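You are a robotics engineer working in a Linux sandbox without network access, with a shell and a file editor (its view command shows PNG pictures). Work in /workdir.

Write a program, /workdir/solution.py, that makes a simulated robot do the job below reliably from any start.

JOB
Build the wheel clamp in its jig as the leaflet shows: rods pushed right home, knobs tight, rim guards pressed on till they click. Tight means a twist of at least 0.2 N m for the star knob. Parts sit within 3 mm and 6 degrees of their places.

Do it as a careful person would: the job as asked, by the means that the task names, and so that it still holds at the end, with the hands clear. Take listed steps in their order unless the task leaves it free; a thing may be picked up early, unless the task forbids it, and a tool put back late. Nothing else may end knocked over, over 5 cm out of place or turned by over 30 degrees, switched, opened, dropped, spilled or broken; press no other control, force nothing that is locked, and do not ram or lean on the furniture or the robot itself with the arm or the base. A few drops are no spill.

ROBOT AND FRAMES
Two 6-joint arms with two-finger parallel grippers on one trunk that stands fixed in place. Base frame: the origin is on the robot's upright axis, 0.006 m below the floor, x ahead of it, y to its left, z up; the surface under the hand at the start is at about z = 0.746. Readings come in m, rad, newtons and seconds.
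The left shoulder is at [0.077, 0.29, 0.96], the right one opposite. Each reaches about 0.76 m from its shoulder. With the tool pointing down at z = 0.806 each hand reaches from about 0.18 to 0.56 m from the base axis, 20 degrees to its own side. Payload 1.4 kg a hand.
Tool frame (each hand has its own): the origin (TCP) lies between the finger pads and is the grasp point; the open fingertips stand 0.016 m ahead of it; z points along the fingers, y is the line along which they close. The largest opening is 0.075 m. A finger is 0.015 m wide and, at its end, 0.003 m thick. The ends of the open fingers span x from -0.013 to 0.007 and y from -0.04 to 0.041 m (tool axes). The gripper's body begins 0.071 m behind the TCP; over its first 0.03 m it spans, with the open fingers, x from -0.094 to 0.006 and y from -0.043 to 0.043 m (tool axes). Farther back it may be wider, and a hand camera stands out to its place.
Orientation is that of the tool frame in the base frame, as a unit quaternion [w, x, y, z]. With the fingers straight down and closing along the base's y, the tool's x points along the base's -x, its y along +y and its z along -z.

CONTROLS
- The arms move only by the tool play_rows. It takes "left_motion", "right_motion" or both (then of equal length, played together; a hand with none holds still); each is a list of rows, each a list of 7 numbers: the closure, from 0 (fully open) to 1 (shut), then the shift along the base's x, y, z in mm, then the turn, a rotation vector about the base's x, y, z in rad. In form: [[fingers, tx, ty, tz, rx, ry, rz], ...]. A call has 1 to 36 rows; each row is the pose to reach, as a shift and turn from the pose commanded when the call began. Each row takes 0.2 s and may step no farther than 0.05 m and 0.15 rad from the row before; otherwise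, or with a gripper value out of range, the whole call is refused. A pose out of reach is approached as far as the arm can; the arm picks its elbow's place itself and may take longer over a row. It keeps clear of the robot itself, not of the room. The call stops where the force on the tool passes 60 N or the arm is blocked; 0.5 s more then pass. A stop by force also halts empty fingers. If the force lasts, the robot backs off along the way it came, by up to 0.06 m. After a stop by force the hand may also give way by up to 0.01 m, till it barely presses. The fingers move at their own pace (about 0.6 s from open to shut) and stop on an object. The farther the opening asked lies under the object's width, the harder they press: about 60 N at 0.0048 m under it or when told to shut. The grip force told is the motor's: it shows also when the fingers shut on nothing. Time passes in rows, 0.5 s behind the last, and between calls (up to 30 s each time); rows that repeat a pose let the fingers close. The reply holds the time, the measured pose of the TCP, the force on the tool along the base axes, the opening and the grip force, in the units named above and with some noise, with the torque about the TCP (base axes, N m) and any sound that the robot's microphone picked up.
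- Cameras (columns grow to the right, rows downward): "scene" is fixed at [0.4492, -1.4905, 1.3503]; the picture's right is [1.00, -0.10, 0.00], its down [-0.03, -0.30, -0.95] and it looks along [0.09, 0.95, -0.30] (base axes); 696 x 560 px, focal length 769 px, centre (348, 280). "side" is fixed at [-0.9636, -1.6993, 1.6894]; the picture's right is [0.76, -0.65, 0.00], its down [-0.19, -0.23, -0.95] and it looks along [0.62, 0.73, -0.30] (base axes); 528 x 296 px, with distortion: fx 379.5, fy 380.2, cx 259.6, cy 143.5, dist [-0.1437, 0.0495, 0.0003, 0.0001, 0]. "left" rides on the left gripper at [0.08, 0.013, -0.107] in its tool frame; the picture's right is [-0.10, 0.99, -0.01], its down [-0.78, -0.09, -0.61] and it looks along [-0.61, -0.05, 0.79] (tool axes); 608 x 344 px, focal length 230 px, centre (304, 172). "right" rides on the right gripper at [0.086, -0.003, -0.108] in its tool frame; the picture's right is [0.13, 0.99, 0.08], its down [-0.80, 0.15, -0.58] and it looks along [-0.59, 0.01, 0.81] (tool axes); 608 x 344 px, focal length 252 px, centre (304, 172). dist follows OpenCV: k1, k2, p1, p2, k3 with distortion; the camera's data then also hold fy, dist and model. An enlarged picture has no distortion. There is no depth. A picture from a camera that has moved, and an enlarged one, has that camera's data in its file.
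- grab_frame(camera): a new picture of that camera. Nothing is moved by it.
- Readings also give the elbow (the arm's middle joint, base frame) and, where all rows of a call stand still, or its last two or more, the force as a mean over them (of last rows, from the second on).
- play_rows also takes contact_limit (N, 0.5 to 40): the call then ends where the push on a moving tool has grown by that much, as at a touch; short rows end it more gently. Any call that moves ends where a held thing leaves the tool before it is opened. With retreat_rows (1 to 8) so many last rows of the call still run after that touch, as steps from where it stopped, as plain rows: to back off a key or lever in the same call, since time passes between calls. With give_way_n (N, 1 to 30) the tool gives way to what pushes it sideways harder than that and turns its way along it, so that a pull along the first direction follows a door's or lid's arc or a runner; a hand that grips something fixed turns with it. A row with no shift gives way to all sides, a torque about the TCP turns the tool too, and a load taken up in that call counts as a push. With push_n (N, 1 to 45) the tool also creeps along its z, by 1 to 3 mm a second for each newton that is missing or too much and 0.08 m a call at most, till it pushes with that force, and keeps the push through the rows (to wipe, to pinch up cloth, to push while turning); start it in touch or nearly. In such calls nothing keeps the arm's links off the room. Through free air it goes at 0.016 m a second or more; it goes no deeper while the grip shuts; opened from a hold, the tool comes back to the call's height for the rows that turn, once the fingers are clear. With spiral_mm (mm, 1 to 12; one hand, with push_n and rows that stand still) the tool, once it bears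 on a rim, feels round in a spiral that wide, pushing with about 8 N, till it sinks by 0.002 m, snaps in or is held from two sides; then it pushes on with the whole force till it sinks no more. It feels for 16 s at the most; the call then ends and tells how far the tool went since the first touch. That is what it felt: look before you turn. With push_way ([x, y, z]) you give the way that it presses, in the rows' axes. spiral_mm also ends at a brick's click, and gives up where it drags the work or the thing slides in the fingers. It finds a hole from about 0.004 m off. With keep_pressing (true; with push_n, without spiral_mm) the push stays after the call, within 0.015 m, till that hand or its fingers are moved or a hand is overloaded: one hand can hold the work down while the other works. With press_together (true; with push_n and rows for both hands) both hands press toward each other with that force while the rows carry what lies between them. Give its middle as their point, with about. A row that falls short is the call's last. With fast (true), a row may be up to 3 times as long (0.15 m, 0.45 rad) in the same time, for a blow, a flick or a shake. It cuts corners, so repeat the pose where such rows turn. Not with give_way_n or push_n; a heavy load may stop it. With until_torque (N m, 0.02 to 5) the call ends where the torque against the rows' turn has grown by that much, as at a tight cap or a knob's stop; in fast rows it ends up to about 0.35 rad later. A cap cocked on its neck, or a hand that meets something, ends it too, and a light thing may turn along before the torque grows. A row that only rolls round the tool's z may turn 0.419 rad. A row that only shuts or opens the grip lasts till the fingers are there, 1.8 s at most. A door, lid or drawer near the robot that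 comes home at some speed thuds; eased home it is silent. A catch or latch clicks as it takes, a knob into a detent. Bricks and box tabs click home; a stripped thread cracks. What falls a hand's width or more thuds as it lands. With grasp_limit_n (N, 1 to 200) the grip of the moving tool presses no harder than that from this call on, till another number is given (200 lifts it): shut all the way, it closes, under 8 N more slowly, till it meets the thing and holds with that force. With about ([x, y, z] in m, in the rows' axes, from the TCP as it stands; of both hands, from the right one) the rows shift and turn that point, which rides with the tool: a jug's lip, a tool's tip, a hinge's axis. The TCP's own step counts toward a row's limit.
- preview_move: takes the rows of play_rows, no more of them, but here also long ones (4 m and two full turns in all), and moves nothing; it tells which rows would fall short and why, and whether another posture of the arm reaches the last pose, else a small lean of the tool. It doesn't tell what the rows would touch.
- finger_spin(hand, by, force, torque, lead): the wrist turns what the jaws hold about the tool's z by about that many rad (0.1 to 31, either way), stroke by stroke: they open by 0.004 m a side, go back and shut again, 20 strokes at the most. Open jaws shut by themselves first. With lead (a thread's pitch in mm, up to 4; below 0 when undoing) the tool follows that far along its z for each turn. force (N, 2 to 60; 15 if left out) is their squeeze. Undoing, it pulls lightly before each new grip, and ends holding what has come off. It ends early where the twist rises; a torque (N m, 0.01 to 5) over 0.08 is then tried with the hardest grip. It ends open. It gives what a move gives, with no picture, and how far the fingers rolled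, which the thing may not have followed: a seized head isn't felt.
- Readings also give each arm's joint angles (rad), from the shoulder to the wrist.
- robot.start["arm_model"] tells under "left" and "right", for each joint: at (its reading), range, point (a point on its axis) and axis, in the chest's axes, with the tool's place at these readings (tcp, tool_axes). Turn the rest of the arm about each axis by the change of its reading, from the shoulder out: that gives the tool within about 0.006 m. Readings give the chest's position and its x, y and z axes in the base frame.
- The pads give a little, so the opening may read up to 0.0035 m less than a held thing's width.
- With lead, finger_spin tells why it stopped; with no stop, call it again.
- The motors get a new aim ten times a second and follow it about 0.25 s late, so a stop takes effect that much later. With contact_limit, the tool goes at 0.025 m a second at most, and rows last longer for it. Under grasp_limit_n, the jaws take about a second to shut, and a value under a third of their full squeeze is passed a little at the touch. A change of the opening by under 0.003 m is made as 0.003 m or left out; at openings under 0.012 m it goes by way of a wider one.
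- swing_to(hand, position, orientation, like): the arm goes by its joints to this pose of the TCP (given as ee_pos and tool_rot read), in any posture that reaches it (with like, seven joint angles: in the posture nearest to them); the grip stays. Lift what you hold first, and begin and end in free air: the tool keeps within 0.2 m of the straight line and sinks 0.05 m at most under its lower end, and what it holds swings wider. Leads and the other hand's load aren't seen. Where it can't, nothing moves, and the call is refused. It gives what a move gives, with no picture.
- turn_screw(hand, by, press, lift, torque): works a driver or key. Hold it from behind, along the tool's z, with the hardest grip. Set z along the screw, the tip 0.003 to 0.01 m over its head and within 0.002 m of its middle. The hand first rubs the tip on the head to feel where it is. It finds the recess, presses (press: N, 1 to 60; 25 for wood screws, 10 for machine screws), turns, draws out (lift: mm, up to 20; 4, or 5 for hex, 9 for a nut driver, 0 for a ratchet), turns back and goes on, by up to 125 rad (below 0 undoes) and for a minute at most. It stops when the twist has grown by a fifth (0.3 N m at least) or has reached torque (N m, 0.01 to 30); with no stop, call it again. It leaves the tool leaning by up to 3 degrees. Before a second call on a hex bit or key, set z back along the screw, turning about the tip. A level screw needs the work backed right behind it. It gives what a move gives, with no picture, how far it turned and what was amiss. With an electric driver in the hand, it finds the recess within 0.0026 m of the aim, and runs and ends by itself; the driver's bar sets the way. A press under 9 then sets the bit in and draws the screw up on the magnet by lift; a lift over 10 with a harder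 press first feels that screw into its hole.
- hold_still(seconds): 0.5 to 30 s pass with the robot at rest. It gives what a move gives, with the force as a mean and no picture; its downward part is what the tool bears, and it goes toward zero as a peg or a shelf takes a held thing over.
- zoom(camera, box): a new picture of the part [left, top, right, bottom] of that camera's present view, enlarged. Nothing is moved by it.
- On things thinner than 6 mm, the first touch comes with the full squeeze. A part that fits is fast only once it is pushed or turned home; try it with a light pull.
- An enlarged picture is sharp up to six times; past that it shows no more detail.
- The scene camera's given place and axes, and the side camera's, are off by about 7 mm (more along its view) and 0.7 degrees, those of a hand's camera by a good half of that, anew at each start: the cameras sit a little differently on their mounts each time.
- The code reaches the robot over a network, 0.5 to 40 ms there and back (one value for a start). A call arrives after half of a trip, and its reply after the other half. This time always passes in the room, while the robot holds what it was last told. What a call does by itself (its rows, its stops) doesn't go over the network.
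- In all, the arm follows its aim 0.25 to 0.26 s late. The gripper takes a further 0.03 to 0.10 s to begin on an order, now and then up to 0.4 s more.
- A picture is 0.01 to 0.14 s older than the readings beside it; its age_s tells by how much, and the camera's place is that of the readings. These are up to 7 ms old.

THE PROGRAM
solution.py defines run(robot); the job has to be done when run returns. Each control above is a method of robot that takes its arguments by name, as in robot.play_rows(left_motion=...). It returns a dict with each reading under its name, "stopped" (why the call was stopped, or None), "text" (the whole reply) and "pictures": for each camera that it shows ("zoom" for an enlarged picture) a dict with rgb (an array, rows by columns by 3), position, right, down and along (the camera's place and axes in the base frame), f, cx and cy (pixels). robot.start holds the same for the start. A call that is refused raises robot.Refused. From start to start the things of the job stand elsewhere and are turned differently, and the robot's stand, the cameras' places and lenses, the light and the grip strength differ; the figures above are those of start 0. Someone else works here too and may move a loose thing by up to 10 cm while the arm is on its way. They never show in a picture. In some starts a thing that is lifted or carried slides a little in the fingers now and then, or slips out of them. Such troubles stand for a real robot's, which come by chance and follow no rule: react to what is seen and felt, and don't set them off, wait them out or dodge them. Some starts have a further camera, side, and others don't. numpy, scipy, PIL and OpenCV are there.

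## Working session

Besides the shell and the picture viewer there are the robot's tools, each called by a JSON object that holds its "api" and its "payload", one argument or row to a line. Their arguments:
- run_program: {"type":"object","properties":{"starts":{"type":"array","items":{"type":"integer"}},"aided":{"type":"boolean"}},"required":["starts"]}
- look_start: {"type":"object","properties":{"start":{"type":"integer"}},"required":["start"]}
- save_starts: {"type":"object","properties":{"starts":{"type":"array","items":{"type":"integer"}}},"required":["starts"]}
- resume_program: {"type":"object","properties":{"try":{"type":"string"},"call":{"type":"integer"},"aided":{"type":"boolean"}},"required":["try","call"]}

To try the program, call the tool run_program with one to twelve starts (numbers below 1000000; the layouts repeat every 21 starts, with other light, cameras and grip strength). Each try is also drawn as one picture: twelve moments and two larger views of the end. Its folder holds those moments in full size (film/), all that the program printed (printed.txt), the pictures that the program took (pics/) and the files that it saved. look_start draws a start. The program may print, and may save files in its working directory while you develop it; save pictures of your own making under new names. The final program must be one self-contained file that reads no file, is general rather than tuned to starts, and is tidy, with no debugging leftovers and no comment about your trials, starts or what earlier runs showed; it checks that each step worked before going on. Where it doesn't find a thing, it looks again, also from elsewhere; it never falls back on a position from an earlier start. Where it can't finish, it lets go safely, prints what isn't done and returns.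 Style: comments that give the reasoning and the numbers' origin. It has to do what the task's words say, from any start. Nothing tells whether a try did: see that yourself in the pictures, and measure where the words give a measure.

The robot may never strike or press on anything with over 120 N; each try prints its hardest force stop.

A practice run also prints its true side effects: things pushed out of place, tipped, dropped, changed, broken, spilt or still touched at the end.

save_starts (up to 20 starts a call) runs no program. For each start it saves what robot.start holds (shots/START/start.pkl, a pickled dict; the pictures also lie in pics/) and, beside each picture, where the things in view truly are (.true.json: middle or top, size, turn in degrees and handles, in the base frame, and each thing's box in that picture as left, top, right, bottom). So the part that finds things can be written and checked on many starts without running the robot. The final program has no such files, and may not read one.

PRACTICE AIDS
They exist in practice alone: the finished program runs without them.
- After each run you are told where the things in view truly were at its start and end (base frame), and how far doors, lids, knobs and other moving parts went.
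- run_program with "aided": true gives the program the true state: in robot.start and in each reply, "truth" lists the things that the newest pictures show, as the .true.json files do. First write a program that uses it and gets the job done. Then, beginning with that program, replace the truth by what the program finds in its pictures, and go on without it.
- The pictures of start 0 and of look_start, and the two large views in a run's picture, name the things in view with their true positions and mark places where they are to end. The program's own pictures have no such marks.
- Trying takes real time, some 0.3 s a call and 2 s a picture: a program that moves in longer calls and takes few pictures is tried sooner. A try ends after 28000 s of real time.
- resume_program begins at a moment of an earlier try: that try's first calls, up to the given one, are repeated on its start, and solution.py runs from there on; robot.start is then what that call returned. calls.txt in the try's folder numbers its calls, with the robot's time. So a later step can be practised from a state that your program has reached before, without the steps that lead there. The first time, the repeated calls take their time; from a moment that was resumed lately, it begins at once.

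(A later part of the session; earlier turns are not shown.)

View /workdir/runs/051_start42/film.png

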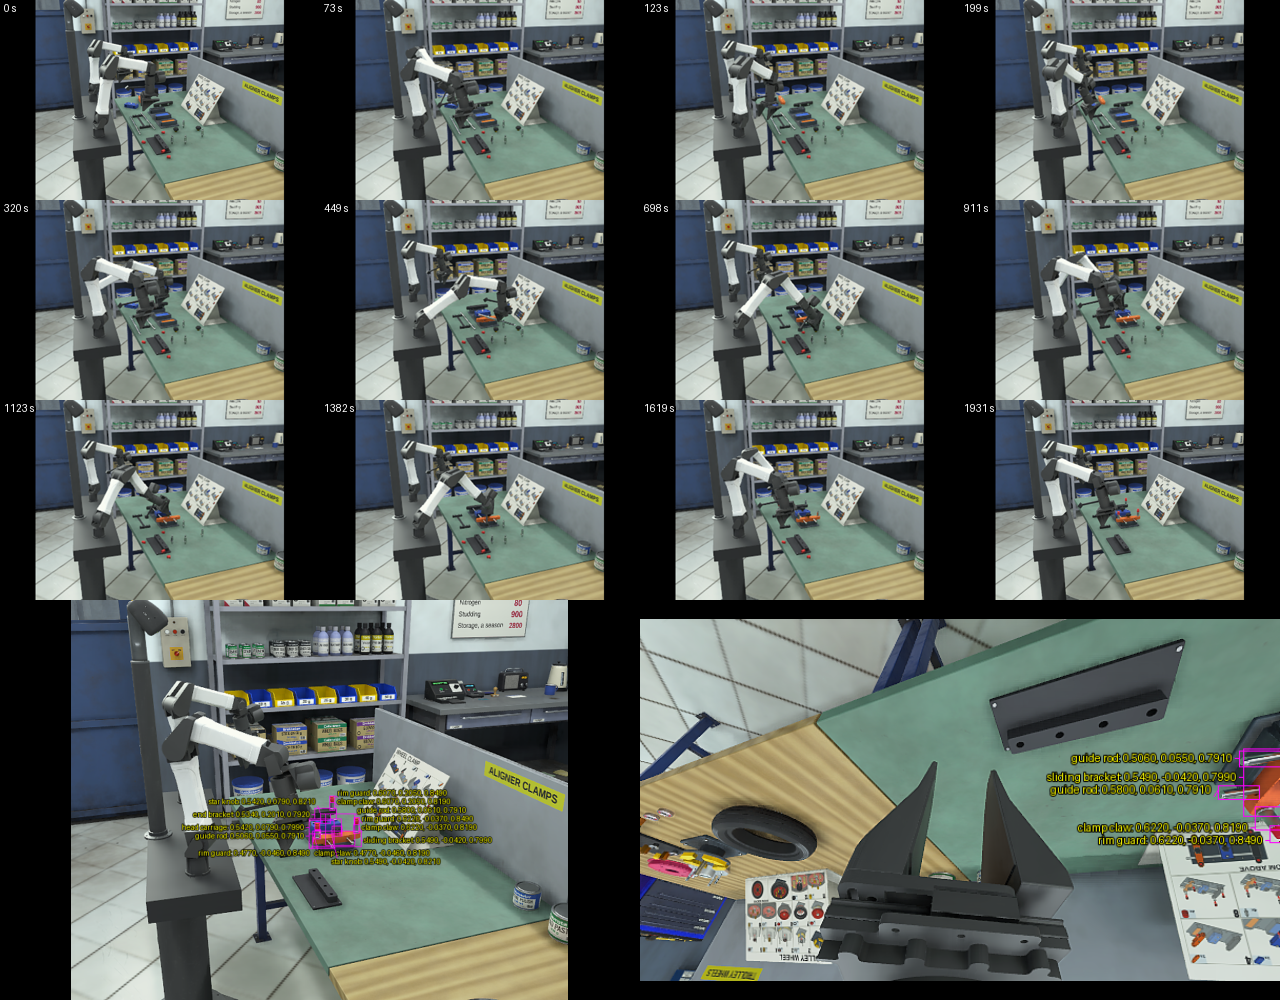

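```bash
cd /workdir && cat src/95_run.py src/90_build.py
```

```text
# ---------------------------------------------------------------------------------------------
# The job as a whole, and getting back on track after a slip or a part that someone has moved.
# ---------------------------------------------------------------------------------------------

def free_hands(bench):
    """Take off all force, lift the hands, and lay down whatever they still hold."""
    for arm in bench.arms:
        if arm.lag > 7:
            arm.push(arm.tool, 0 * EZ)
        if arm.load and arm.load.loose:
            with contextlib.suppress(Trouble):
                arm.shift(0.75 * HOVER * upwards(arm.tool))
                fit_hold(bench, arm, arm.look(arm.load.corners, 20))
                put_down(bench, arm, easiest_place(bench, arm))
        if arm.load:
            # As a last resort it is let down onto whatever lies under it.
            arm.load.lost |= arm.load.loose
            with contextlib.suppress(Trouble):
                lower(arm, bench.table, 5)
            let_go(arm, arm.gap + SPARE[0])
        elif arm.tool[2, 3] < bench.table + 130:
            let_go(arm, arm.opening or arm.gap + SPARE[0])


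def find_lost(bench):
    for thing in [thing for thing in bench.things if thing.lost]:
        bench.things.remove(thing)
        if thing.seat:
            thing.seat.thing, thing.seat.firm = None, False
        seek(bench, thing.kind, thing.middle)
    restock(bench)


def fetch_early(bench, tried):
    """For far parts the hand has to come in low, which it can only do while the jig is empty."""
    find_lost(bench)
    for thing in [thing for thing in bench.things if thing.name in SMALL_PARTS] * 6:
        if sum(norm(thing.middle - spot) < 20 for spot in tried) < 6 and cost_when_due(bench, thing, thing.T) > 4:
            tried.append(thing.middle)
            move = plan(bench, [thing])
            if not make_room(bench, move):
                perform(bench, move)


def build_in(bench, seat):
    place, finish = STEPS[seat.name]
    arm = None
    find_lost(bench)
    if seat.thing is None:
        arm = bring(bench, seat)
        place(bench, arm, seat)
    finish(bench, seat, arm)
    seat.done = True
    ckpt(bench, seat.label)  #D


def persist(tries, step, bench, *arguments):
    """Do a step; if anything at all goes wrong in it, free the hands and begin it again."""
    for attempt in range(tries):
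        try:
            if attempt:
                free_hands(bench)
            return step(bench, *arguments)
        except Exception as trouble:
            P('TROUBLE', trouble if isinstance(trouble, Trouble) else traceback.format_exc()); ckpt(bench, 'trouble')  #D
            if attempt == tries - 1:
                raise
            print(f'Trying again: {trouble}')
            bench.mishaps += [arm.tool for arm in bench.arms]


def run(robot):
    bench = Bench(robot)
    try:
        persist(3, calibrate, bench)
        persist(3, take_stock, bench)
        bench.seats = make_seats(bench)
        ckpt(bench, 'stock')  #D
        with contextlib.suppress(Trouble):
            persist(10, fetch_early, bench, [])
        ckpt(bench, 'early')  #D
        for seat in bench.seats:
            persist(8, build_in, bench, seat)
        print('The clamp is built.')
    except Exception as trouble:
        left = [seat.label for seat in bench.seats if not seat.done] or ['the whole clamp']
        print(f'Stopped: {trouble}. Not done: {", ".join(left)}.')
            free_hands(bench)
    for arm in bench.arms:
        with contextlib.suppress(Trouble, robot.Refused):
            bench.park(arm)


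# ---------------------------------------------------------------------------------------------
# The steps. Each has two halves: one takes the part from the hand to its seat, and the other
# looks whether it is home and works on it till it is.
# ---------------------------------------------------------------------------------------------

HOME = 2.2  # mm that a part may seem off: the 3 allowed, less the error of a picture


def release(arm, seat, gap):
    seat.take(arm.load)
    arm.push(arm.tool, 0 * EZ, rows=2)
    let_go(arm, gap)
    seat.thing.T = seat.T


def press_home(bench, arm, seat, height):
    """Press the load down to where the tool has this height, and a guard on till it clicks. A push
    fit may take 42 N. The claws stand 20 mm outside the pockets and 70 mm over them, so the clamp's
    weight bears only 10 N there; what goes beyond that has to lean inwards by 20 in 70."""
    # Whatever happens now, it is not lifted again: a guard would take its claw along.
    seat.take(arm.load)
    arm.push(shifted(arm.tool, (height - arm.tool[2, 3]) * EZ), -6 * EZ, rows=6)
    upright, inward = arm.tool, -np.sign(apply(inv(bench.jig.T), seat.T[:3, 3])[0]) * bench.jig.T[:3, 0]
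    for force in range(10, 53, 6):
        if seat.name == 'rim guard' and not arm.clicked:
            arm.push(arm.tool, (force - 8) * 20 / 70 * inward - force * EZ, rows=2)
            P('   press', force, arm.force, arm.clicked)  #D
    seat.firm = arm.clicked
    arm.push(upright, -3 * EZ)


def set_bracket(bench, arm, seat):
    tool, gap = carry(bench, arm, seat, seat.way[0])
    home = tool @ arm.hold
    for _ in range(4):
        if lower(arm, offer(bench, arm, seat, home)[2, 3] - 1) < 3.5:
            return release(arm, seat, gap)
        P('MISSED')  #D
        arm.shift(20 * EZ)
    raise Trouble(f'the {seat.label} does not go into its pocket')


def set_upright(bench, arm, seat):
    height, gap = insert(bench, arm, seat, 6)
    press_home(bench, arm, seat, height)
    release(arm, seat, gap)


def seen_rise(bench, seat, arm, enough=HOME):
    """How many mm a part stands over its seat. The arm that has just left it looks first, if there
    is one; unless that shows less than `enough`, it is looked at from other sides too."""
    thing, sights, fits = seat.thing, [], []
    headings = range(0, 60, 12) if thing.name == 'star knob' else [0]
    prior = spread((1, 1, 5), np.array([2, 2, 2 * len(headings)]) * DEG)
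    for _ in range(3):
        arm = arm or bench.face(thing, thing.marks, lambda some: 4 * some[:, 2] + likeness(some, sights))
        view, arm = arm.look(np.vstack([thing.corners, circle(24) + seat.T[:3, 3] - 25 * EZ]), 12), None
        sights.append(unit(view.eye - thing.middle))
        seen = see_host(bench, seat, view)
        fit = max((refine(thing.shape, seen @ seat.T @ at(z=rise) @ spin(2, turn * DEG), [view], prior,
                          bench.hulls(thing, thing.middle), 2)
                   for rise in np.arange(0, seat.depth, 4) for turn in headings), key=lambda fit: fit.score)
        view.log['fits'].append((thing.name, fit.T))  #D
        P('seated %.2f' % fit.score, tw(twist_to(seen @ seat.T, fit.T)), terr(thing))  #D
        if fit.score > FOUND:
            # A lean of 4 degrees counts like standing just too high.
            rise = max((fit.T - seen @ seat.T)[2, 3], HOME - 4 + angle(fit.T[:3, 2], EZ) / DEG)
            if rise < enough:
                return rise
            fits.append((fit.score, rise, inv(seen) @ fit.T))
    if not fits:
        raise Lost(thing, 'is not in its seat')
    _, rise, thing.T = max(fits, key=rating)
    return rise


def finish_upright(bench, seat, arm):
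    thing = seat.thing
    for again in (True, True, True, False):
        # Short of its click a guard stands only 2 mm high. One that is seen right down after
        # several full pushes is on, even if nothing was heard.
        enough = HOME if seat.firm or thing.name != 'rim guard' else -math.inf if again else 1
        if seen_rise(bench, seat, arm, enough) < enough:
            return
        move = Move(bench, thing, Grasps(bench, thing, Place(thing.T)))
        P('AGAIN', move.cost)  #D
        if again and move.cost < np.inf and grasp(bench, move):
            arm = move.arm
            press_home(bench, arm, seat, arm.tool[2, 3] + (seat.T - thing.T)[2, 3])
            release(arm, seat, move.gap)
    raise Lost(thing, 'sits wrongly')


def sight_rod(bench, arm, seat, order):
    """Measure the held rod against the sliding bracket. The hand's own fingers hide the rod's tip,
    so the other hand looks, from above and from the side."""
    rod, tool = arm.load, arm.tool
    mouth = seat.depth - rod.shape.bounds[1, 2]
    marks = apply(seat.T, np.arange(mouth + 10, mouth + 130, 15)[:, None] * EZ)
    views = []
    for liked in (EZ + bench.jig.T[:3, 0], -bench.jig.T[:3, 0] - EZ / 2)[::order]:
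        other = bench.face(rod, marks[:5], lambda sights: -5 * sights @ liked, [bench.other(arm)])
        views.append(other.look(np.vstack([marks, seat.host.thing.corners]), 5))
        views[-1].T = inv(see_host(bench, seat, views[-1])) @ views[-1].T
        views[-1].log['T'] = views[-1].T; views[-1].log['fits'] = [(seat.host.name, seat.host.T)]  #D
    prior = spread(4, np.array([1, 4, 1]) * DEG, tool[:3, :3], apply(tool, PAD) - rod.middle)
    fit = fit_rod(rod.shape, rod.T, views, prior, 16, bench.hulls(rod) + arm.hulls())
    for view in views: view.log['fits'].append((rod.name, fit.T))  #D
    P('  rod %.2f' % fit.score, fit.count, tw(twist_to(rod.T, fit.T)), [unit(v.eye - marks[0]) for v in views])  #D
    if fit.score < FOUND:
        raise Trouble('the rod in the hand could not be seen')
    rod.T, arm.hold = fit.T, inv(tool) @ fit.T


def glide(arm, T, way, stride=20.0):
    """Move along `way` so as to end at T, and take out the drift across it after every stride.
    Gives up where the tool trails by 12 mm. Returns how far it is left short."""
    ahead, count = unit(way), math.ceil(norm(way) / stride)
    goals = [arm.reading_for(shifted(T, share * way)) for share in np.linspace(-1, 0, count + 1)]
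    for last, goal in zip(goals, goals[1:]):
        miss = twist_to(arm.reading, last)
        trailing = miss[:3] @ ahead
        P('    glide', tw(miss), arm.force)  #D
        if trailing > 12:
            break
        miss[:3] -= trailing * ahead
        arm.shift(twist_to(last, goal) + 0.6 * miss, 6)
    return (T[:3, 3] - arm.tool[:3, 3]) @ ahead


def line_up_rod(bench, arm, seat, home):
    """Hold the rod in line with its bores. Returns the tool's pose for the rod being home."""
    for attempt in range(3):
        sight_rod(bench, arm, seat, (-1) ** attempt)
        rod, tool = arm.load, home @ inv(arm.hold)
        miss = np.cross(apply(rod.T, rod.shape.bounds * EZ) - home[:3, 3], home[:3, 2])
        P('  miss', miss.ravel(), terr(rod))  #D
        tip = apply(inv(tool) @ seat.T, rod.shape.bounds[0] * EZ)
        arm.settle(shifted(tool, seat.way[0]), 1.0, 0.8, 8, tip, 0.6 * DEG)
        if np.abs(miss).max() < 4:
            break
    bench.park(bench.other(arm))
    return tool


def set_rod(bench, arm, seat):
    rod, ahead, (outside, inside) = arm.load, -seat.T[:3, 2], seat.way
    tool, gap = carry(bench, arm, seat, outside - 20 * ahead)
    home = tool @ arm.hold
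    arm.settle(shifted(tool, outside), 2, 2, square=0.6 * DEG)
    for _ in range(4):
        tool = line_up_rod(bench, arm, seat, home)
        short = glide(arm, shifted(tool, inside), inside - outside, 10)
        P('short %.1f' % short)  #D
        # A rod that butts against the carriage stays 22 mm short.
        if short < 12:
            release(arm, seat, gap)
            rod.T = shifted(seat.T, inside - short * ahead)
            return
        glide(arm, shifted(tool, outside), outside - inside + short * ahead)
    raise Trouble(f'the {seat.label} does not go into its bores')


def shove_rod(bench, seat):
    """Push a rod home by its tail, with the fingers leaning the way that it goes."""
    rod, ahead = seat.thing, -seat.T[:3, 2]
    way = (seat.T[:3, 3] - rod.middle) @ ahead * ahead
    tail = Grips([(8 + 8 * G[2, 2], 2 * ROD_RADIUS, [G])
                  for G in round_grips(LYING, ROD_HALF - 16, 6, range(-60, 61, 10)) if G[2, 2] < 0.01], bench.scale)
    place = Place(seat.T, (-way, 0 * EZ))
    move = Move(bench, rod, Grasps(bench, rod, place, tail))
    if move.cost == np.inf:
        raise Trouble(f'the {seat.label} cannot be taken by its tail')
    arm, move.place, move.pick, move.put = move.arm, place, shifted(move.pick, -way), move.pick
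    P('shove', arm.side, '%.1f' % move.cost, move.put[:3, 2], move.put[:3, 0], move.blocker(bench))  #D
    if make_room(bench, move):
        return
    bench.park(bench.other(arm))
    arm.opening = move.gap
    bench.travel(arm, shifted(move.pick, 25 * EZ))
    arm.settle(move.pick, 0.8, 0.8, 4)
    arm.set_gap(0)
    short = glide(arm, move.put, way)
    if short > 15:
        # Its tip has met a bore's edge; stirring the tail helps it in.
        P('STIR %.1f' % short)  #D
        for stir in circle(3, 0, 4) @ seat.T[:3, :3].T:
            arm.push(shifted(move.put, -short * ahead), 8 * ahead + stir)
        arm.push(arm.tool, 3 * ahead)
    else:
        arm.push(move.put, 18 * ahead, rows=8)
        P('push', tw(twist_to(arm.tool, move.put)), arm.force)  #D
        arm.push(move.put, 3 * ahead)
        seat.firm = True
    rod.T = shifted(seat.T, min((arm.tool - move.put)[:3, 3] @ ahead, 0) * ahead)
    let_go(arm, move.gap)


def rod_short(bench, seat):
    """By how many mm a rod's tail, seen from above, is short of home."""
    rod, ahead = seat.thing, -seat.T[:3, 2]
    marks = apply(rod.T, (rod.shape.bounds[1, 2] - np.arange(-10, 35, 10))[:, None] * EZ)
    arm = bench.face(rod, marks, lambda sights: 5 * np.abs(sights @ ahead) - 2 * sights[:, 2])
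    view = arm.look(np.vstack([marks, seat.host.thing.corners]), 15)
    view.T = inv(see_host(bench, seat, view)) @ view.T
    fit = fit_rod(rod.shape, rod.T, [view], spread((0.5, 0.5, 10), 0.2 * DEG, rod.T[:3, :3]), 10, bench.hulls(rod))
    view.log['T'] = view.T; view.log['fits'] = [(seat.host.name, seat.host.T), (rod.name, fit.T)]  #D
    P('rod short %.1f seen %.1f score %.2f' % ((seat.T - rod.T)[:3, 3] @ ahead, (seat.T - fit.T)[:3, 3] @ ahead, fit.score), fit.count)  #D
    return (seat.T - fit.T)[:3, 3] @ ahead


def finish_rod(bench, seat, _):
    last = math.inf
    for _ in range(6):
        if seat.firm:
            short = rod_short(bench, seat)
            seat.thing.T = seat.T @ at(z=short)
            # The brackets' play in their pockets makes a rod that is home seem up to 2 mm short.
            # Deep in the last bore nothing but its cap can stop it twice at the same spot.
            if short < HOME + 2 or last - 1 < short < 8:
                return
            last = short
        shove_rod(bench, seat)
    raise Trouble(f'the {seat.label} does not go home')


KNOB_GAP = 48  # the star is 37 to 40 mm across
THREAD, PITCH = 7.2, 1.2  # mm that a knob runs down once it rests on the stud, and mm a turn
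TIGHT = 0.5  # N m as read: the 0.2 asked for, with room for the joints' friction


def best_stroke(bench, seat):
    """The longest clockwise stroke that a hand can make on a knob: the arm and its tool poses.
    An upright hand seldom reaches that far, so a leaning one swings round the stud. Close to its
    joints' limits an arm is less exact, so a stroke there counts for a third."""
    knob, strokes = seat.thing, []
    grips = [G for G in knob.kind.grips.poses if G[1, 1] > 0.999 and G[0, 2] > -0.01 and G[2, 2] < 0]
    for arm, grip in itertools.product(bench.arms, grips):
        tools = seat.T @ spin(2, -np.arange(72) * 5 * DEG) @ grip
        slack = np.minimum(arm.joints(tools)[1], arm.joints(shifted(tools, 8 * EZ))[1])
        roomy = room_costs(bench, arm, knob, tools, KNOB_GAP) < 2.5
        for good, worth in ((roomy & (slack > 0.35), 3), (roomy & (slack > 0.1), 1)):
            for first in np.flatnonzero(good & ~np.roll(good, 1)):
                count = np.roll(good, -first).argmin()
                spare = max(count - 37, 0) // 2
                strokes.append((worth * min(count, 37) - grip[0, 2], arm, np.roll(tools, -first, 0)[spare:count - spare]))
    return max(strokes, key=rating)[1:]


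def knob_torque(arm, seat):
    """How hard (N m) a knob resists being turned clockwise. Friction alone shows as 0.1."""
    return (arm.torque + np.cross(arm.tool[:3, 3] - seat.T[:3, 3], arm.force) / 1000)[2]


def tighten(bench, seat):
    """Run a knob down stroke by stroke. A grip of 15 N slips at 0.3 to 0.9 N m, so the end of the
    thread is met softly. What twist is still missing there is given with the full grip."""
    knob, (arm, tools) = seat.thing, best_stroke(bench, seat)
    bench.park(bench.other(arm))
    arm.opening, left = KNOB_GAP, (knob.T - seat.T)[2, 3]
    bench.travel(arm, shifted(tools[0], 25 * EZ))
    while left > -THREAD / 2:
        knob.T = shifted(seat.T, max(left, 0) * EZ)
        stroke = shifted(see_host(bench, seat, arm.look(knob.corners, 25)) @ tools, max(left, 0) * EZ)
        stroke = stroke[arm.joints(stroke)[1] > 0]
        arm.settle(stroke[0], 2, 2, square=2 * DEG)
        arm.set_gap(0, 15)
        if arm.gap < 25:
            raise Lost(knob, 'is not on its stud')
        # Aiming 3 mm low keeps some newtons on the thread, so that it takes.
        path = arm.joints(shifted(stroke, -3 * EZ))[0]
        for k in range(0, len(path) - 1, 6):
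            arm.follow(path[k:k + 7], 1.4)
            if knob_torque(arm, seat) > TIGHT / 2:
                if knob_torque(arm, seat) < TIGHT:
                    arm.set_gap(0)
                    arm.push(arm.tool, 0 * EZ, -1.1 * EZ)
                P('tight?', knob_torque(arm, seat), left, terr(seat.thing))  #D
                tight = knob_torque(arm, seat) >= TIGHT
                arm.push(arm.tool, 0 * EZ, -0.2 * EZ, rows=2)
                if tight:
                    let_go(arm, KNOB_GAP)
                    knob.T = seat.T
                    return arm
                arm.set_gap(0, 15)
        left -= PITCH * (len(path) - 1) / 72
        arm.set_gap(KNOB_GAP)
        arm.follow(arm.joints(stroke)[0][::-1], 1.4)
    raise Trouble(f'the {seat.label} does not get tight')


def set_knob(bench, arm, seat):
    release(arm, seat, insert(bench, arm, seat, 4.5)[1])
    seat.thing.T = shifted(seat.T, THREAD * bench.scale * EZ)


def finish_knob(bench, seat, arm):
    if not seat.firm:
        arm = tighten(bench, seat)
    seat.firm = seen_rise(bench, seat, arm) < HOME
    if not seat.firm:
        raise Trouble(f'the {seat.label} binds short of its seat')


STEPS = {'guide rod': (set_rod, finish_rod), 'star knob': (set_knob, finish_knob),
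         **dict.fromkeys(('clamp claw', 'rim guard'), (set_upright, finish_upright)),
         **dict.fromkeys(POCKET_Y, (set_bracket, finish_upright))}
```

```bash
cd /workdir && cat src/50_bench.py
```

```text
# ---------------------------------------------------------------------------------------------
# The bench: what stands where, and how a hand gets about without touching it.
# ---------------------------------------------------------------------------------------------

ROOMY = 21.0  # mm of clearance beyond which more is of no use
UNSEEN = 90.0  # the tallest loose part, a claw, stands under this height even on a plate
SIGHT = 18 * DEG  # the middle of the camera's free sight, from the tool's z towards the fingers


class Bench:
    def __init__(self, robot):
        self.arms = [Arm(robot, 'right'), Arm(robot, 'left')]
        self.scale = 1.0
        self.kinds = make_kinds(self.scale)
        self.things, self.seats = [], []
        self.mishaps = []  # where the hands were when something went wrong
        self.jig = None
        self.table = 746.0  # as the task gives it, till it is measured
        self.border = None  # of the mat, as lines
        self.unseen = UNSEEN  # the height up to which unknown things may stand on the bench

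    def on_mat(self, points):
        """How far points lie inside the mat's border."""
        return -(points[..., :2] @ self.border[:, :2].T + self.border[:, 2]).max(-1)

    def but(self, thing):
        return [other for other in self.things if other is not thing]

    def hulls(self, without=None, near=None):
        """The solids that may hide something; with `near`, only those within 200 mm of it."""
        return [hull.moved(thing.T) for thing in self.but(without)
                if near is None or thing.distance(near[None], 0)[0] < 200
                for hull in thing.shape.hulls]

    def clearance(self, tools, balls, things, table=True):
        """For each tool pose, the least distance of the balls that ride on it from the things."""
        centres = (tools[:, :3].transpose(1, 0, 2).reshape(-1, 4)
                   @ np.vstack([balls[:, :3].T, np.ones(len(balls))])).reshape(3, -1)
        radii = np.tile(balls[:, 3], len(tools))
        lows, highs = centres - radii - ROOMY, centres + radii + ROOMY
        free = ROOMY + np.minimum(lows[2] - self.table - self.unseen, 0) * table
        least, most = lows.min(1, initial=np.inf), highs.max(1, initial=-np.inf)
        for thing in things:
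            low, high = thing.box
            if (least < high).all() and (most > low).all():
                near = np.flatnonzero((lows[2] < high[2]) & (lows[1] < high[1]) & (highs[1] > low[1])
                                      & (lows[0] < high[0]) & (highs[0] > low[0]))
                gaps = thing.distance(centres[:, near].T, ROOMY + radii[near]) - radii[near]
                free[near] = np.minimum(free[near], gaps)
        return free.reshape(len(tools), len(balls)).min(1)

    def motor_clearance(self, arm, tools):
        """The same for the wrist's motor, which stands out to one side and does not roll with the hand."""
        wrists = arm.base @ links(arm.posture(tools))[3]
        return self.clearance(wrists, np.array([[-56, 0, WRIST_LINK, 40]]), self.but(arm.load))

    def other(self, arm):
        return self.arms[arm is self.arms[0]]

    def apart(self, arm, q):
        """For each posture, how far the arm stays from the other one."""
        other = self.other(arm).skeleton(self.other(arm).q)
        return np.linalg.norm(arm.skeleton(q)[:, :, None] - other, axis=3).min((1, 2)) - 2 * 65

    def leeway(self, arm, tools):
        """For each tool pose, how far the hand as it is now, and its load, stay from everything."""
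        balls = hand_balls(max(arm.gap, arm.opening), arm.mount)
        if arm.load:
            balls = np.vstack([balls, arm.load.kind.balls(arm.hold)])
        return np.minimum(self.clearance(tools, balls, self.but(arm.load)), self.motor_clearance(arm, tools))

    def route(self, arm, T):
        """Joint readings that take the tool to T, or as near as it gets: up, across and down, as
        low as is safe."""
        first, last = arm.posture(arm.aim), in_range(arm.joints(T)[0], 0)
        ends = arm.true_pose(arm.base @ links([first, last])[6])
        best = (-math.inf, None)
        for height in self.table + np.array([0, 60, 90, 120, 150, 180, 220, 270]):
            for drawn_in in (0, 0.15, 0.35):
                over = ends.copy()
                over[:, 2, 3] = np.maximum(over[:, 2, 3], height)
                over[:, :2, 3] += drawn_in * (arm.base[:2, 3] - over[:, :2, 3])
                stops = [first, *in_range(arm.joints(over)[0], 0.03), last]
                path = np.vstack([np.linspace(a, b, 2 + int(np.abs(b - a).max() / 0.025))
                                  for a, b in zip(stops, stops[1:])])
                tools = arm.true_pose(arm.base @ links(path)[6])
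                free = np.min([self.leeway(arm, tools), self.apart(arm, path), arm.own_room(path) + 8], 0)
                gone = np.cumsum(np.r_[0, np.linalg.norm(np.diff(tools[:, :3, 3], axis=0), axis=1)])
                # The ends may be tight; away from them the path has to gain room, up to 18 mm.
                needed = np.minimum(np.minimum(free[0] + gone / 5, free[-1] + (gone[-1] - gone) / 5) - 2, 18)
                spare = (free - needed).min()
                if spare >= 0:
                    return path
                if spare > best[0] and free.min() > min(free[0], free[-1], 6) - 3:
                    best = (spare, path)
        if best[1] is None:
            raise Trouble(f'no free way for the {arm.side} hand')
        return best[1]

    def travel(self, arm, T):
        arm.follow(self.route(arm, T))
        # The aim is only reckoned from the rows, so it drifts. In free air and without a load
        # the lag averages to nothing, so a part of it is put down to that drift each time.
        if not arm.load or arm.lag > 12:
            arm.aim = nudged(arm.aim, 0.4 * twist_to(arm.aim, arm.reading))

    def park(self, arm):
        """Hold a hand high over its own side of the bench, out of the other one's way."""
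        outward = math.copysign(25 * DEG, arm.base[1, 3])
        T = arm.base @ spin(2, outward) @ at(260, 0, 0) @ facing(0, 15 * DEG)
        if norm(twist_to(arm.tool, T)[:3]) > 30:
            self.travel(arm, T)

    def viewpoints(self, arm, point, distances, slopes, rolls=(0,)):
        """Reachable, free tool poses that show a point in the camera's free sight, along lines
        `slopes` degrees from the upright. Returns them with their joint readings."""
        grid = np.array(list(itertools.product(distances, slopes, range(-180, 180, 15), rolls)), float)
        slope, towards, roll = grid[:, 1:].T * DEG
        tools = facing(towards, slope) @ spin(2, roll)
        tools[:, :3, 3] = point - grid[:, :1] * tools[:, :3, 2]
        tools = tools @ spin(1, SIGHT) @ at(*-arm.mount[:3, 3])
        q, slack = arm.joints(tools)
        good = (slack > 0.1) & (tools[:, 0, 3] > 170) & (np.abs(q[:, 0]) < 1.3) & (self.apart(arm, q) > 30)
        good[good] = self.leeway(arm, tools[good]) > 20
        return tools[good], q[good]

    def vantage(self, arm, thing, marks, dislike):
        """The best tool pose from which the camera sees these points of a thing, and its cost."""
        middle = marks.mean(0)
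        tools, q = self.viewpoints(arm, middle, (220, 280, 340, 400), (10, 25, 40, 55, 65), (-75, 0, 75))
        eyes = (tools @ arm.mount)[:, :3, 3]
        costs = (np.linalg.norm(eyes - middle, axis=1) / 150 + np.abs(q[:, 4:]).sum(1) + dislike(unit(eyes - middle))
                 + np.linalg.norm(tools[:, :3, 3] - arm.tool[:3, 3], axis=1) / 500)
        hulls = self.hulls(thing, middle) + self.other(arm).hulls()
        best = (math.inf, None)
        for k in np.argsort(costs):
            if costs[k] < best[0]:
                best = min(best, (costs[k] + 8 * hidden(eyes[k], marks, hulls).mean(), tools[k]), key=rating)
        return best

    def face(self, thing, marks, dislike, arms=None):
        """Bring whichever camera does it best into sight of these points, and return its arm.
        `dislike` gives a cost for each direction from the points to the camera."""
        cost, T, arm = min(((*self.vantage(arm, thing, marks, dislike), arm) for arm in arms or self.arms), key=rating)
        if T is None:
            raise Trouble('no camera can get near enough')
        if not arms:
            self.park(self.other(arm))
        self.travel(arm, T)
        return arm
```

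```bash
cd /workdir && cat src/85_handle.py
```

```text
# ---------------------------------------------------------------------------------------------
# Handling. Every grip and every approach is measured again by the hand's camera from close by,
# because only things seen in one picture are known against each other to tenths of a mm.
# ---------------------------------------------------------------------------------------------

def check_grip(arm):
    """The thinnest thing that is ever held is a stud of 6 mm."""
    if arm.gap < 2.5:
        thing, arm.load = arm.load, None
        raise Lost(thing, 'is not between the fingers')


def fit_hold(bench, arm, view, askew=False):
    """Measure how the load sits in the fingers. It can only slide and turn between the pads,
    unless it was taken askew. It seldom does, so a fit that has it so must be clearly the better one."""
    def fit_near(guess):
        starts = [found for trial in trials for found in slide(shape, turned(guess, trial * DEG, pad), view, 10, 2, others)]
        starts = [(guess, 0), (guess, 2)] + [(T, 2) for _, T in sorted(starts, key=rating)[-3:]]
        return max((refine(shape, T, [view], prior, others, level, guess, far_bias=2.5) for T, level in starts),
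                   key=lambda fit: fit.score - 0.02 * min(np.abs(apply(fit.T - guess, shape.corners)).max(), 4))

    check_grip(arm)
    if arm.load.name == 'guide rod':
        return
    shape, tool = arm.load.shape, arm.tool
    askew = askew or arm.load.name in POCKET_Y and abs(arm.hold[1, 1]) < math.cos(4 * DEG)
    believed, pad = tool @ arm.hold, apply(tool, PAD)
    others = bench.hulls(arm.load, pad)
    shift, turn = ((4, 4, 4), (20, 10, 20)) if askew else ((3, 0.3, 3), (0.7, 6, 0.7))
    prior = spread(shift, np.array(turn) * DEG, tool[:3, :3], pad - believed[:3, 3])
    trials = [a * tool[:3, 1] for a in range(-24, 25, 4)] + [a * EZ for a in range(-32, 33, 4) if askew]
    fit = fit_near(believed)
    if askew and arm.load.name in POCKET_Y:
        squared = turned(arm.hold, arc(arm.hold[:3, 1], np.sign(arm.hold[1, 1]) * EY), PAD)
        fit = max(fit, fit_near(tool @ shifted(squared, -squared[1, 3] * EY)), key=lambda fit: fit.score)
    if fit.score < 1.2 * FOUND:
        sunk = max((fit_near(shifted(believed, -drop * EZ)) for drop in (6, 12, 18)), key=lambda fit: fit.score)
        fit = sunk if sunk.score > fit.score + 0.1 else fit
    view.log['fits'].append((arm.load.name, fit.T))  #D
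    P('  hold %.2f' % fit.score, fit.count, tw(lever(PAD - arm.hold[:3, 3]) @ twist_to(arm.hold, inv(tool) @ fit.T)), 'gap %.1f' % arm.gap)  #D
    if fit.score > FOUND:
        arm.hold = inv(tool) @ fit.T
    arm.load.T = tool @ arm.hold


def grasp(bench, move):
    """Close the fingers on a thing as planned. False if it lies otherwise than the plan assumed."""
    arm, thing = move.arm, move.thing
    grip, thing.origin = inv(thing.T) @ move.pick, Place(thing.T)
    bench.park(bench.other(arm))
    arm.opening = move.gap
    hover = shifted(move.pick, HOVER * way_out(move.pick))
    bench.travel(arm, hover)
    view = arm.look(thing.corners, 17)
    found = locate(bench, thing, [view], 14)
    if found and thing.name == 'guide rod':
        # From above neither its ends nor its height show, and taken off centre it would droop.
        found = inspect_rod(bench, thing, [arm], [view])
    if not found:
        raise Lost(thing, 'is gone from its place')
    change = twist_to(move.pick, thing.T @ grip)
    if norm(change[:2]) > 7 or abs(change[2]) > 6 or norm(change[3:]) > 6 * DEG:
        return False
    if thing.name == 'guide rod':
        bench.travel(arm, hover)
    for height in (14,) if move.drags else (14, 0):
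        arm.settle(shifted(thing.T @ grip, height * way_out(move.pick)))
        locate(bench, thing, [arm.look(thing.corners, 8)], 4)
    arm.settle(thing.T @ grip)
    if move.drags:
        return True
    if move.rough and thing.name == 'guide rod':
        # Nearly shut, leaning fingers can go deeper before one of them meets the table.
        arm.set_gap(2 * ROD_RADIUS * bench.scale + 2)
        lower(arm, arm.tool[2, 3] - 4.5, 4)
    # The full squeeze would shoot a light part out of a poor grip, or before it has settled.
    arm.set_gap(0, 12)
    if not (move.rough and thing.name in SMALL_PARTS):
        arm.set_gap(0)
    arm.load, arm.hold, arm.clicked = thing, inv(grip), False
    check_grip(arm)
    return True


def lower(arm, height, lag=7.0):
    """Go down till the tool is at this height or trails its aim by `lag` mm, which takes about as
    many newtons, but five times that close to the shoulder; friction alone accounts for up to 4 mm
    or 8 N. Returns how far it is left above."""
    while True:
        above, behind = arm.tool[2, 3] - height, arm.reading[2, 3] - arm.aim[2, 3]
        P('    lower above %.1f behind %.1f' % (above, behind), arm.force, (arm.reading - arm.aim)[:2, 3])  #D
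        if above < 0.3 or max(behind, arm.force[2] - 8) > lag:
            return above
        arm.shift(-min(max(above, 1.5), lag + 1.5 - behind) * EZ, 4)


def let_go(arm, gap):
    arm.load = None
    arm.set_gap(gap)
    arm.shift(HOVER * way_out(arm.tool), 8)


def present_grip(arm):
    """The pads give, so a part is about 2 mm wider than the opening reads."""
    return Grips([(0, arm.gap + 2, [inv(arm.hold)])])


def way_to_hold(bench, arm, place):
    """The best tool pose that has the load at a place, as it is now held, and the opening there."""
    tools, costs, gaps = best_tools(bench, arm, arm.load, place, present_grip(arm))
    if costs[0] == np.inf:
        raise Trouble(f'the {arm.load.name} cannot be put down as it is held')
    return tools[0], gaps[0]


def carry(bench, arm, place, shift):
    """Take the load to a place but for `shift`, and see there whether it has slid. Returns the
    tool's pose for the load being at the place, and how wide the fingers may open there."""
    bench.travel(arm, shifted(way_to_hold(bench, arm, place)[0], shift))
    fit_hold(bench, arm, arm.look(arm.load.corners, 12))
    tool, gap = way_to_hold(bench, arm, place)
    if norm(twist_to(arm.tool, tool)[3:]) > 6 * DEG:
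        bench.travel(arm, shifted(tool, shift))
    return tool, gap


def easiest_place(bench, arm, waiting=None):
    """Where the load is best laid as it is now held, so that it is easy to take again."""
    thing = arm.load
    costs = [(best_tools(bench, arm, thing, place, present_grip(arm))[1][0] + norm((place.T - thing.T)[:3, 3]) / 200, place)
             for place in free_places(bench, thing, thing.kind.rests, waiting)]
    costs = [(cost + cost_when_due(bench, thing, place.T), place)
             for cost, place in sorted(costs, key=rating)[:12]]
    return min([(TOO_TIGHT, thing.origin)] + costs, key=rating)[1]


def put_down(bench, arm, place):
    thing = arm.load
    tool, gap = carry(bench, arm, place, 20 * EZ)
    arm.settle(shifted(tool, 7 * EZ), 1.5, 2, 3)
    lower(arm, tool[2, 3] - 3, 4.5)
    thing.T = shifted(place.T, (thing.middle - apply(place.T, thing.kind.middle)) * [1, 1, 0])
    let_go(arm, gap)
    # Whether a rod has stayed shows only from the side, and is seen to when it is taken again.
    if thing.name != 'guide rod' and not locate(bench, thing, [arm.look(thing.corners, 20)], 18, fresh=True):
        raise Lost(thing, 'did not stay where it was put')


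def drag(bench, move):
    """Slide a thing that lies between the open fingers."""
    arm, thing, way = move.arm, move.thing, -move.place.way[0]
    P('DRAG', way)  #D
    if thing.name == 'guide rod':
        # The fingers go as low as they can and only cage it: shut, they would ride up on it.
        lower(arm, bench.table + 19, 4)
        arm.push(shifted(arm.tool, 1.5 * EZ), 0 * EZ)
        arm.set_gap(2 * ROD_RADIUS * bench.scale + 1)
    else:
        arm.set_gap(0, 8)
    end = shifted(arm.tool, way)
    arm.shift(way, 6)
    arm.settle(end, 3, 3, square=5 * DEG)
    P('  dragged', arm.gap, arm.force); arm.look(thing.corners, 20)  #D
    thing.T = shifted(thing.T, way)
    # The upper finger has to come well off a knob's top, or it would pull the knob over.
    let_go(arm, 44 if thing.name == 'star knob' else move.gap)
    if not locate(bench, thing, [arm.look(thing.corners, 20)], 18, fresh=True):
        raise Lost(thing, 'did not follow the fingers')


def perform(bench, move, waiting=None):
    """Carry out a move. True if it leaves the part in the hand, ready for its seat."""
    arm = move.arm
    P('move', move.thing.name, move.thing.middle.round(), arm.side, '%.1f' % move.cost, '%.0f' % (angle(move.pick[:3, 2], -EZ) / DEG), *(('%.0f' % (angle(move.put[:3, 2], -EZ) / DEG), 'to', getattr(move.place, 'label', move.place.T[:3, 3].round())) if move.place else ['ROUGH']))  #D
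    if not grasp(bench, move):
        return False
    if move.drags:
        return drag(bench, move)
    way = way_from_under(bench, move.thing) if pinned(bench, move.thing) else None
    if way is not None:
        arm.shift(way, 6)
    arm.shift(HOVER * upwards(arm.tool), 8)
    fit_hold(bench, arm, arm.look(move.thing.corners, 12), askew=move.rough)
    if not isinstance(move.place, Seat):
        put_down(bench, arm, move.place or easiest_place(bench, arm, waiting))
    return arm.load is not None


def make_room(bench, move):
    """Lay aside a part that stands in the way of a move, or one that is in its way in turn.
    False if there is none."""
    blocker = move.blocker(bench)
    if blocker:
        move.thing.waiting = True
        try:
            aside = plan(bench, [blocker], waiting=move)
            if not make_room(bench, aside):
                perform(bench, aside, move)
        finally:
            move.thing.waiting = False
    return blocker is not None


def bring(bench, seat):
    """Get a part for this seat into a hand, held so that it can be built in."""
    for _ in range(12):
        move = plan(bench, [thing for thing in bench.things if thing.loose and thing.name == seat.name], seat)
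        if not make_room(bench, move) and perform(bench, move):
            return move.arm
    raise Trouble(f'no {seat.name} could be brought')


def see_host(bench, seat, view, host=None):
    """How the thing that takes this seat's part appears shifted in a view, as a transform. Where a
    guard covers its claw's tip, or leaves few of its edges in sight, the claw's bracket serves."""
    host, spot = host or (seat.host.thing if seat.host else bench.jig), seat.T[:3, 3]
    others = bench.hulls(host, host.middle)
    prior = spread(1.5, 0.3 * DEG, pivot=spot - host.T[:3, 3])
    starts = [host.T] + [T for _, T in slide(host.shape, host.T, view, 6, 1, others, 2)]
    fit = max((refine(host.shape, T, [view], prior, others, believed=host.T) for T in starts), key=lambda fit: fit.score)
    if host.name == 'clamp claw' and (seat.thing or fit.count < 60 or fit.score < FOUND):
        return see_host(bench, seat, view, host.seat.host.thing)
    view.log['fits'].append((host.name, fit.T))  #D
    P('  host %.2f' % fit.score, fit.count, tw(lever(spot - host.T[:3, 3]) @ twist_to(host.T, fit.T)), host.name[:5])  #D
    return fit.T @ inv(host.T) if fit.score > FOUND else np.eye(4)


def offer(bench, arm, seat, home, short=0.0):
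    """Steer the load by sight to 2.5 mm over the mouth of its seat, and `short` mm from there
    towards the camera. Returns the tool's pose for the load being home."""
    thing = arm.load
    for height in (6, 3, 2.5, 2.5, 2.5, 2.5, 2.5):
        view = arm.look(np.vstack([thing.corners, circle(24) + seat.T[:3, 3]]), 4)
        fit_hold(bench, arm, view)
        goal = see_host(bench, seat, view) @ home
        back = unit((view.eye - goal[:3, 3]) * [1, 1, 0])
        miss = twist_to(thing.T, shifted(goal, (seat.depth + height) * EZ + short * back))
        P('  miss across %.2f along %.2f' % (np.cross(miss[:3], back)[2], -miss[:3] @ back), tw(miss)[2:])  #D
        sideways = abs(np.cross(miss[:3], back)[2])
        if height < 3 and sideways < 0.45 and norm(miss[:2]) < 1 and abs(miss[2]) < 3 and norm(miss[3:]) < 2 * DEG:
            break
        arm.shift(0.75 * miss, about=thing.T[:3, 3])
    return goal @ inv(arm.hold)


def insert(bench, arm, seat, enough):
    """Start a round part `enough` mm into its seat. Pictures tell left and right to 0.2 mm but
    distance only to 1 mm, so it lands short and slides on, lightly, till it drops in. Returns the
    tool's height for the part being home, and how wide the fingers may open there."""
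    tool, gap = carry(bench, arm, seat, seat.way[0])
    home = tool @ arm.hold
    for short in (1, 0, 2, -1, 0.5, 3, -2):
        tool = offer(bench, arm, seat, home, short)
        ready, mouth = arm.aim, shifted(tool @ arm.hold, seat.depth * EZ)[:3, 3]
        onward = unit((mouth - (tool @ arm.mount)[:3, 3]) * [1, 1, 0])
        for slide_on, sink in ((0, arm.load.T[2, 3] - mouth[2] + 2), (2, 2), (0.5, 2), (0, 2), (0, 2), (0, 2)):
            arm.shift(slide_on * onward - sink * EZ, 1.5)
            off = arm.load.T[:3, 3] - mouth
            P('  @ %.2f %.2f %.2f' % (np.cross(off, onward)[2], off @ onward, off[2]), 'behind %.1f' % (arm.reading - arm.aim)[2, 3], arm.force)  #D
            if norm(off[:2]) > 4 or off[2] < 1.5 - enough:
                break
        # Once it has caught, leaning fingers jam it sideways; a push straight down frees it, or
        # else one that circles a little.
        for force in [-5.5 * EZ, -7 * EZ, *circle(2, -7, 4)] if off[2] < -1.5 else ():
            arm.push(arm.tool, force)
            off = arm.load.T[:3, 3] - mouth
            P('  @ %.2f %.2f %.2f' % (np.cross(off, onward)[2], off @ onward, off[2]), 'pushed', arm.force)  #D
            if arm.clicked or off[2] < -enough and norm(off[:2]) < 7:
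                return tool[2, 3], gap
            if norm(off[:2]) > 7:
                break
        P('MISSED')  #D
        arm.shift(twist_to(arm.aim, shifted(ready, 8 * EZ)))
    raise Trouble(f'the {seat.label} does not go on')
```

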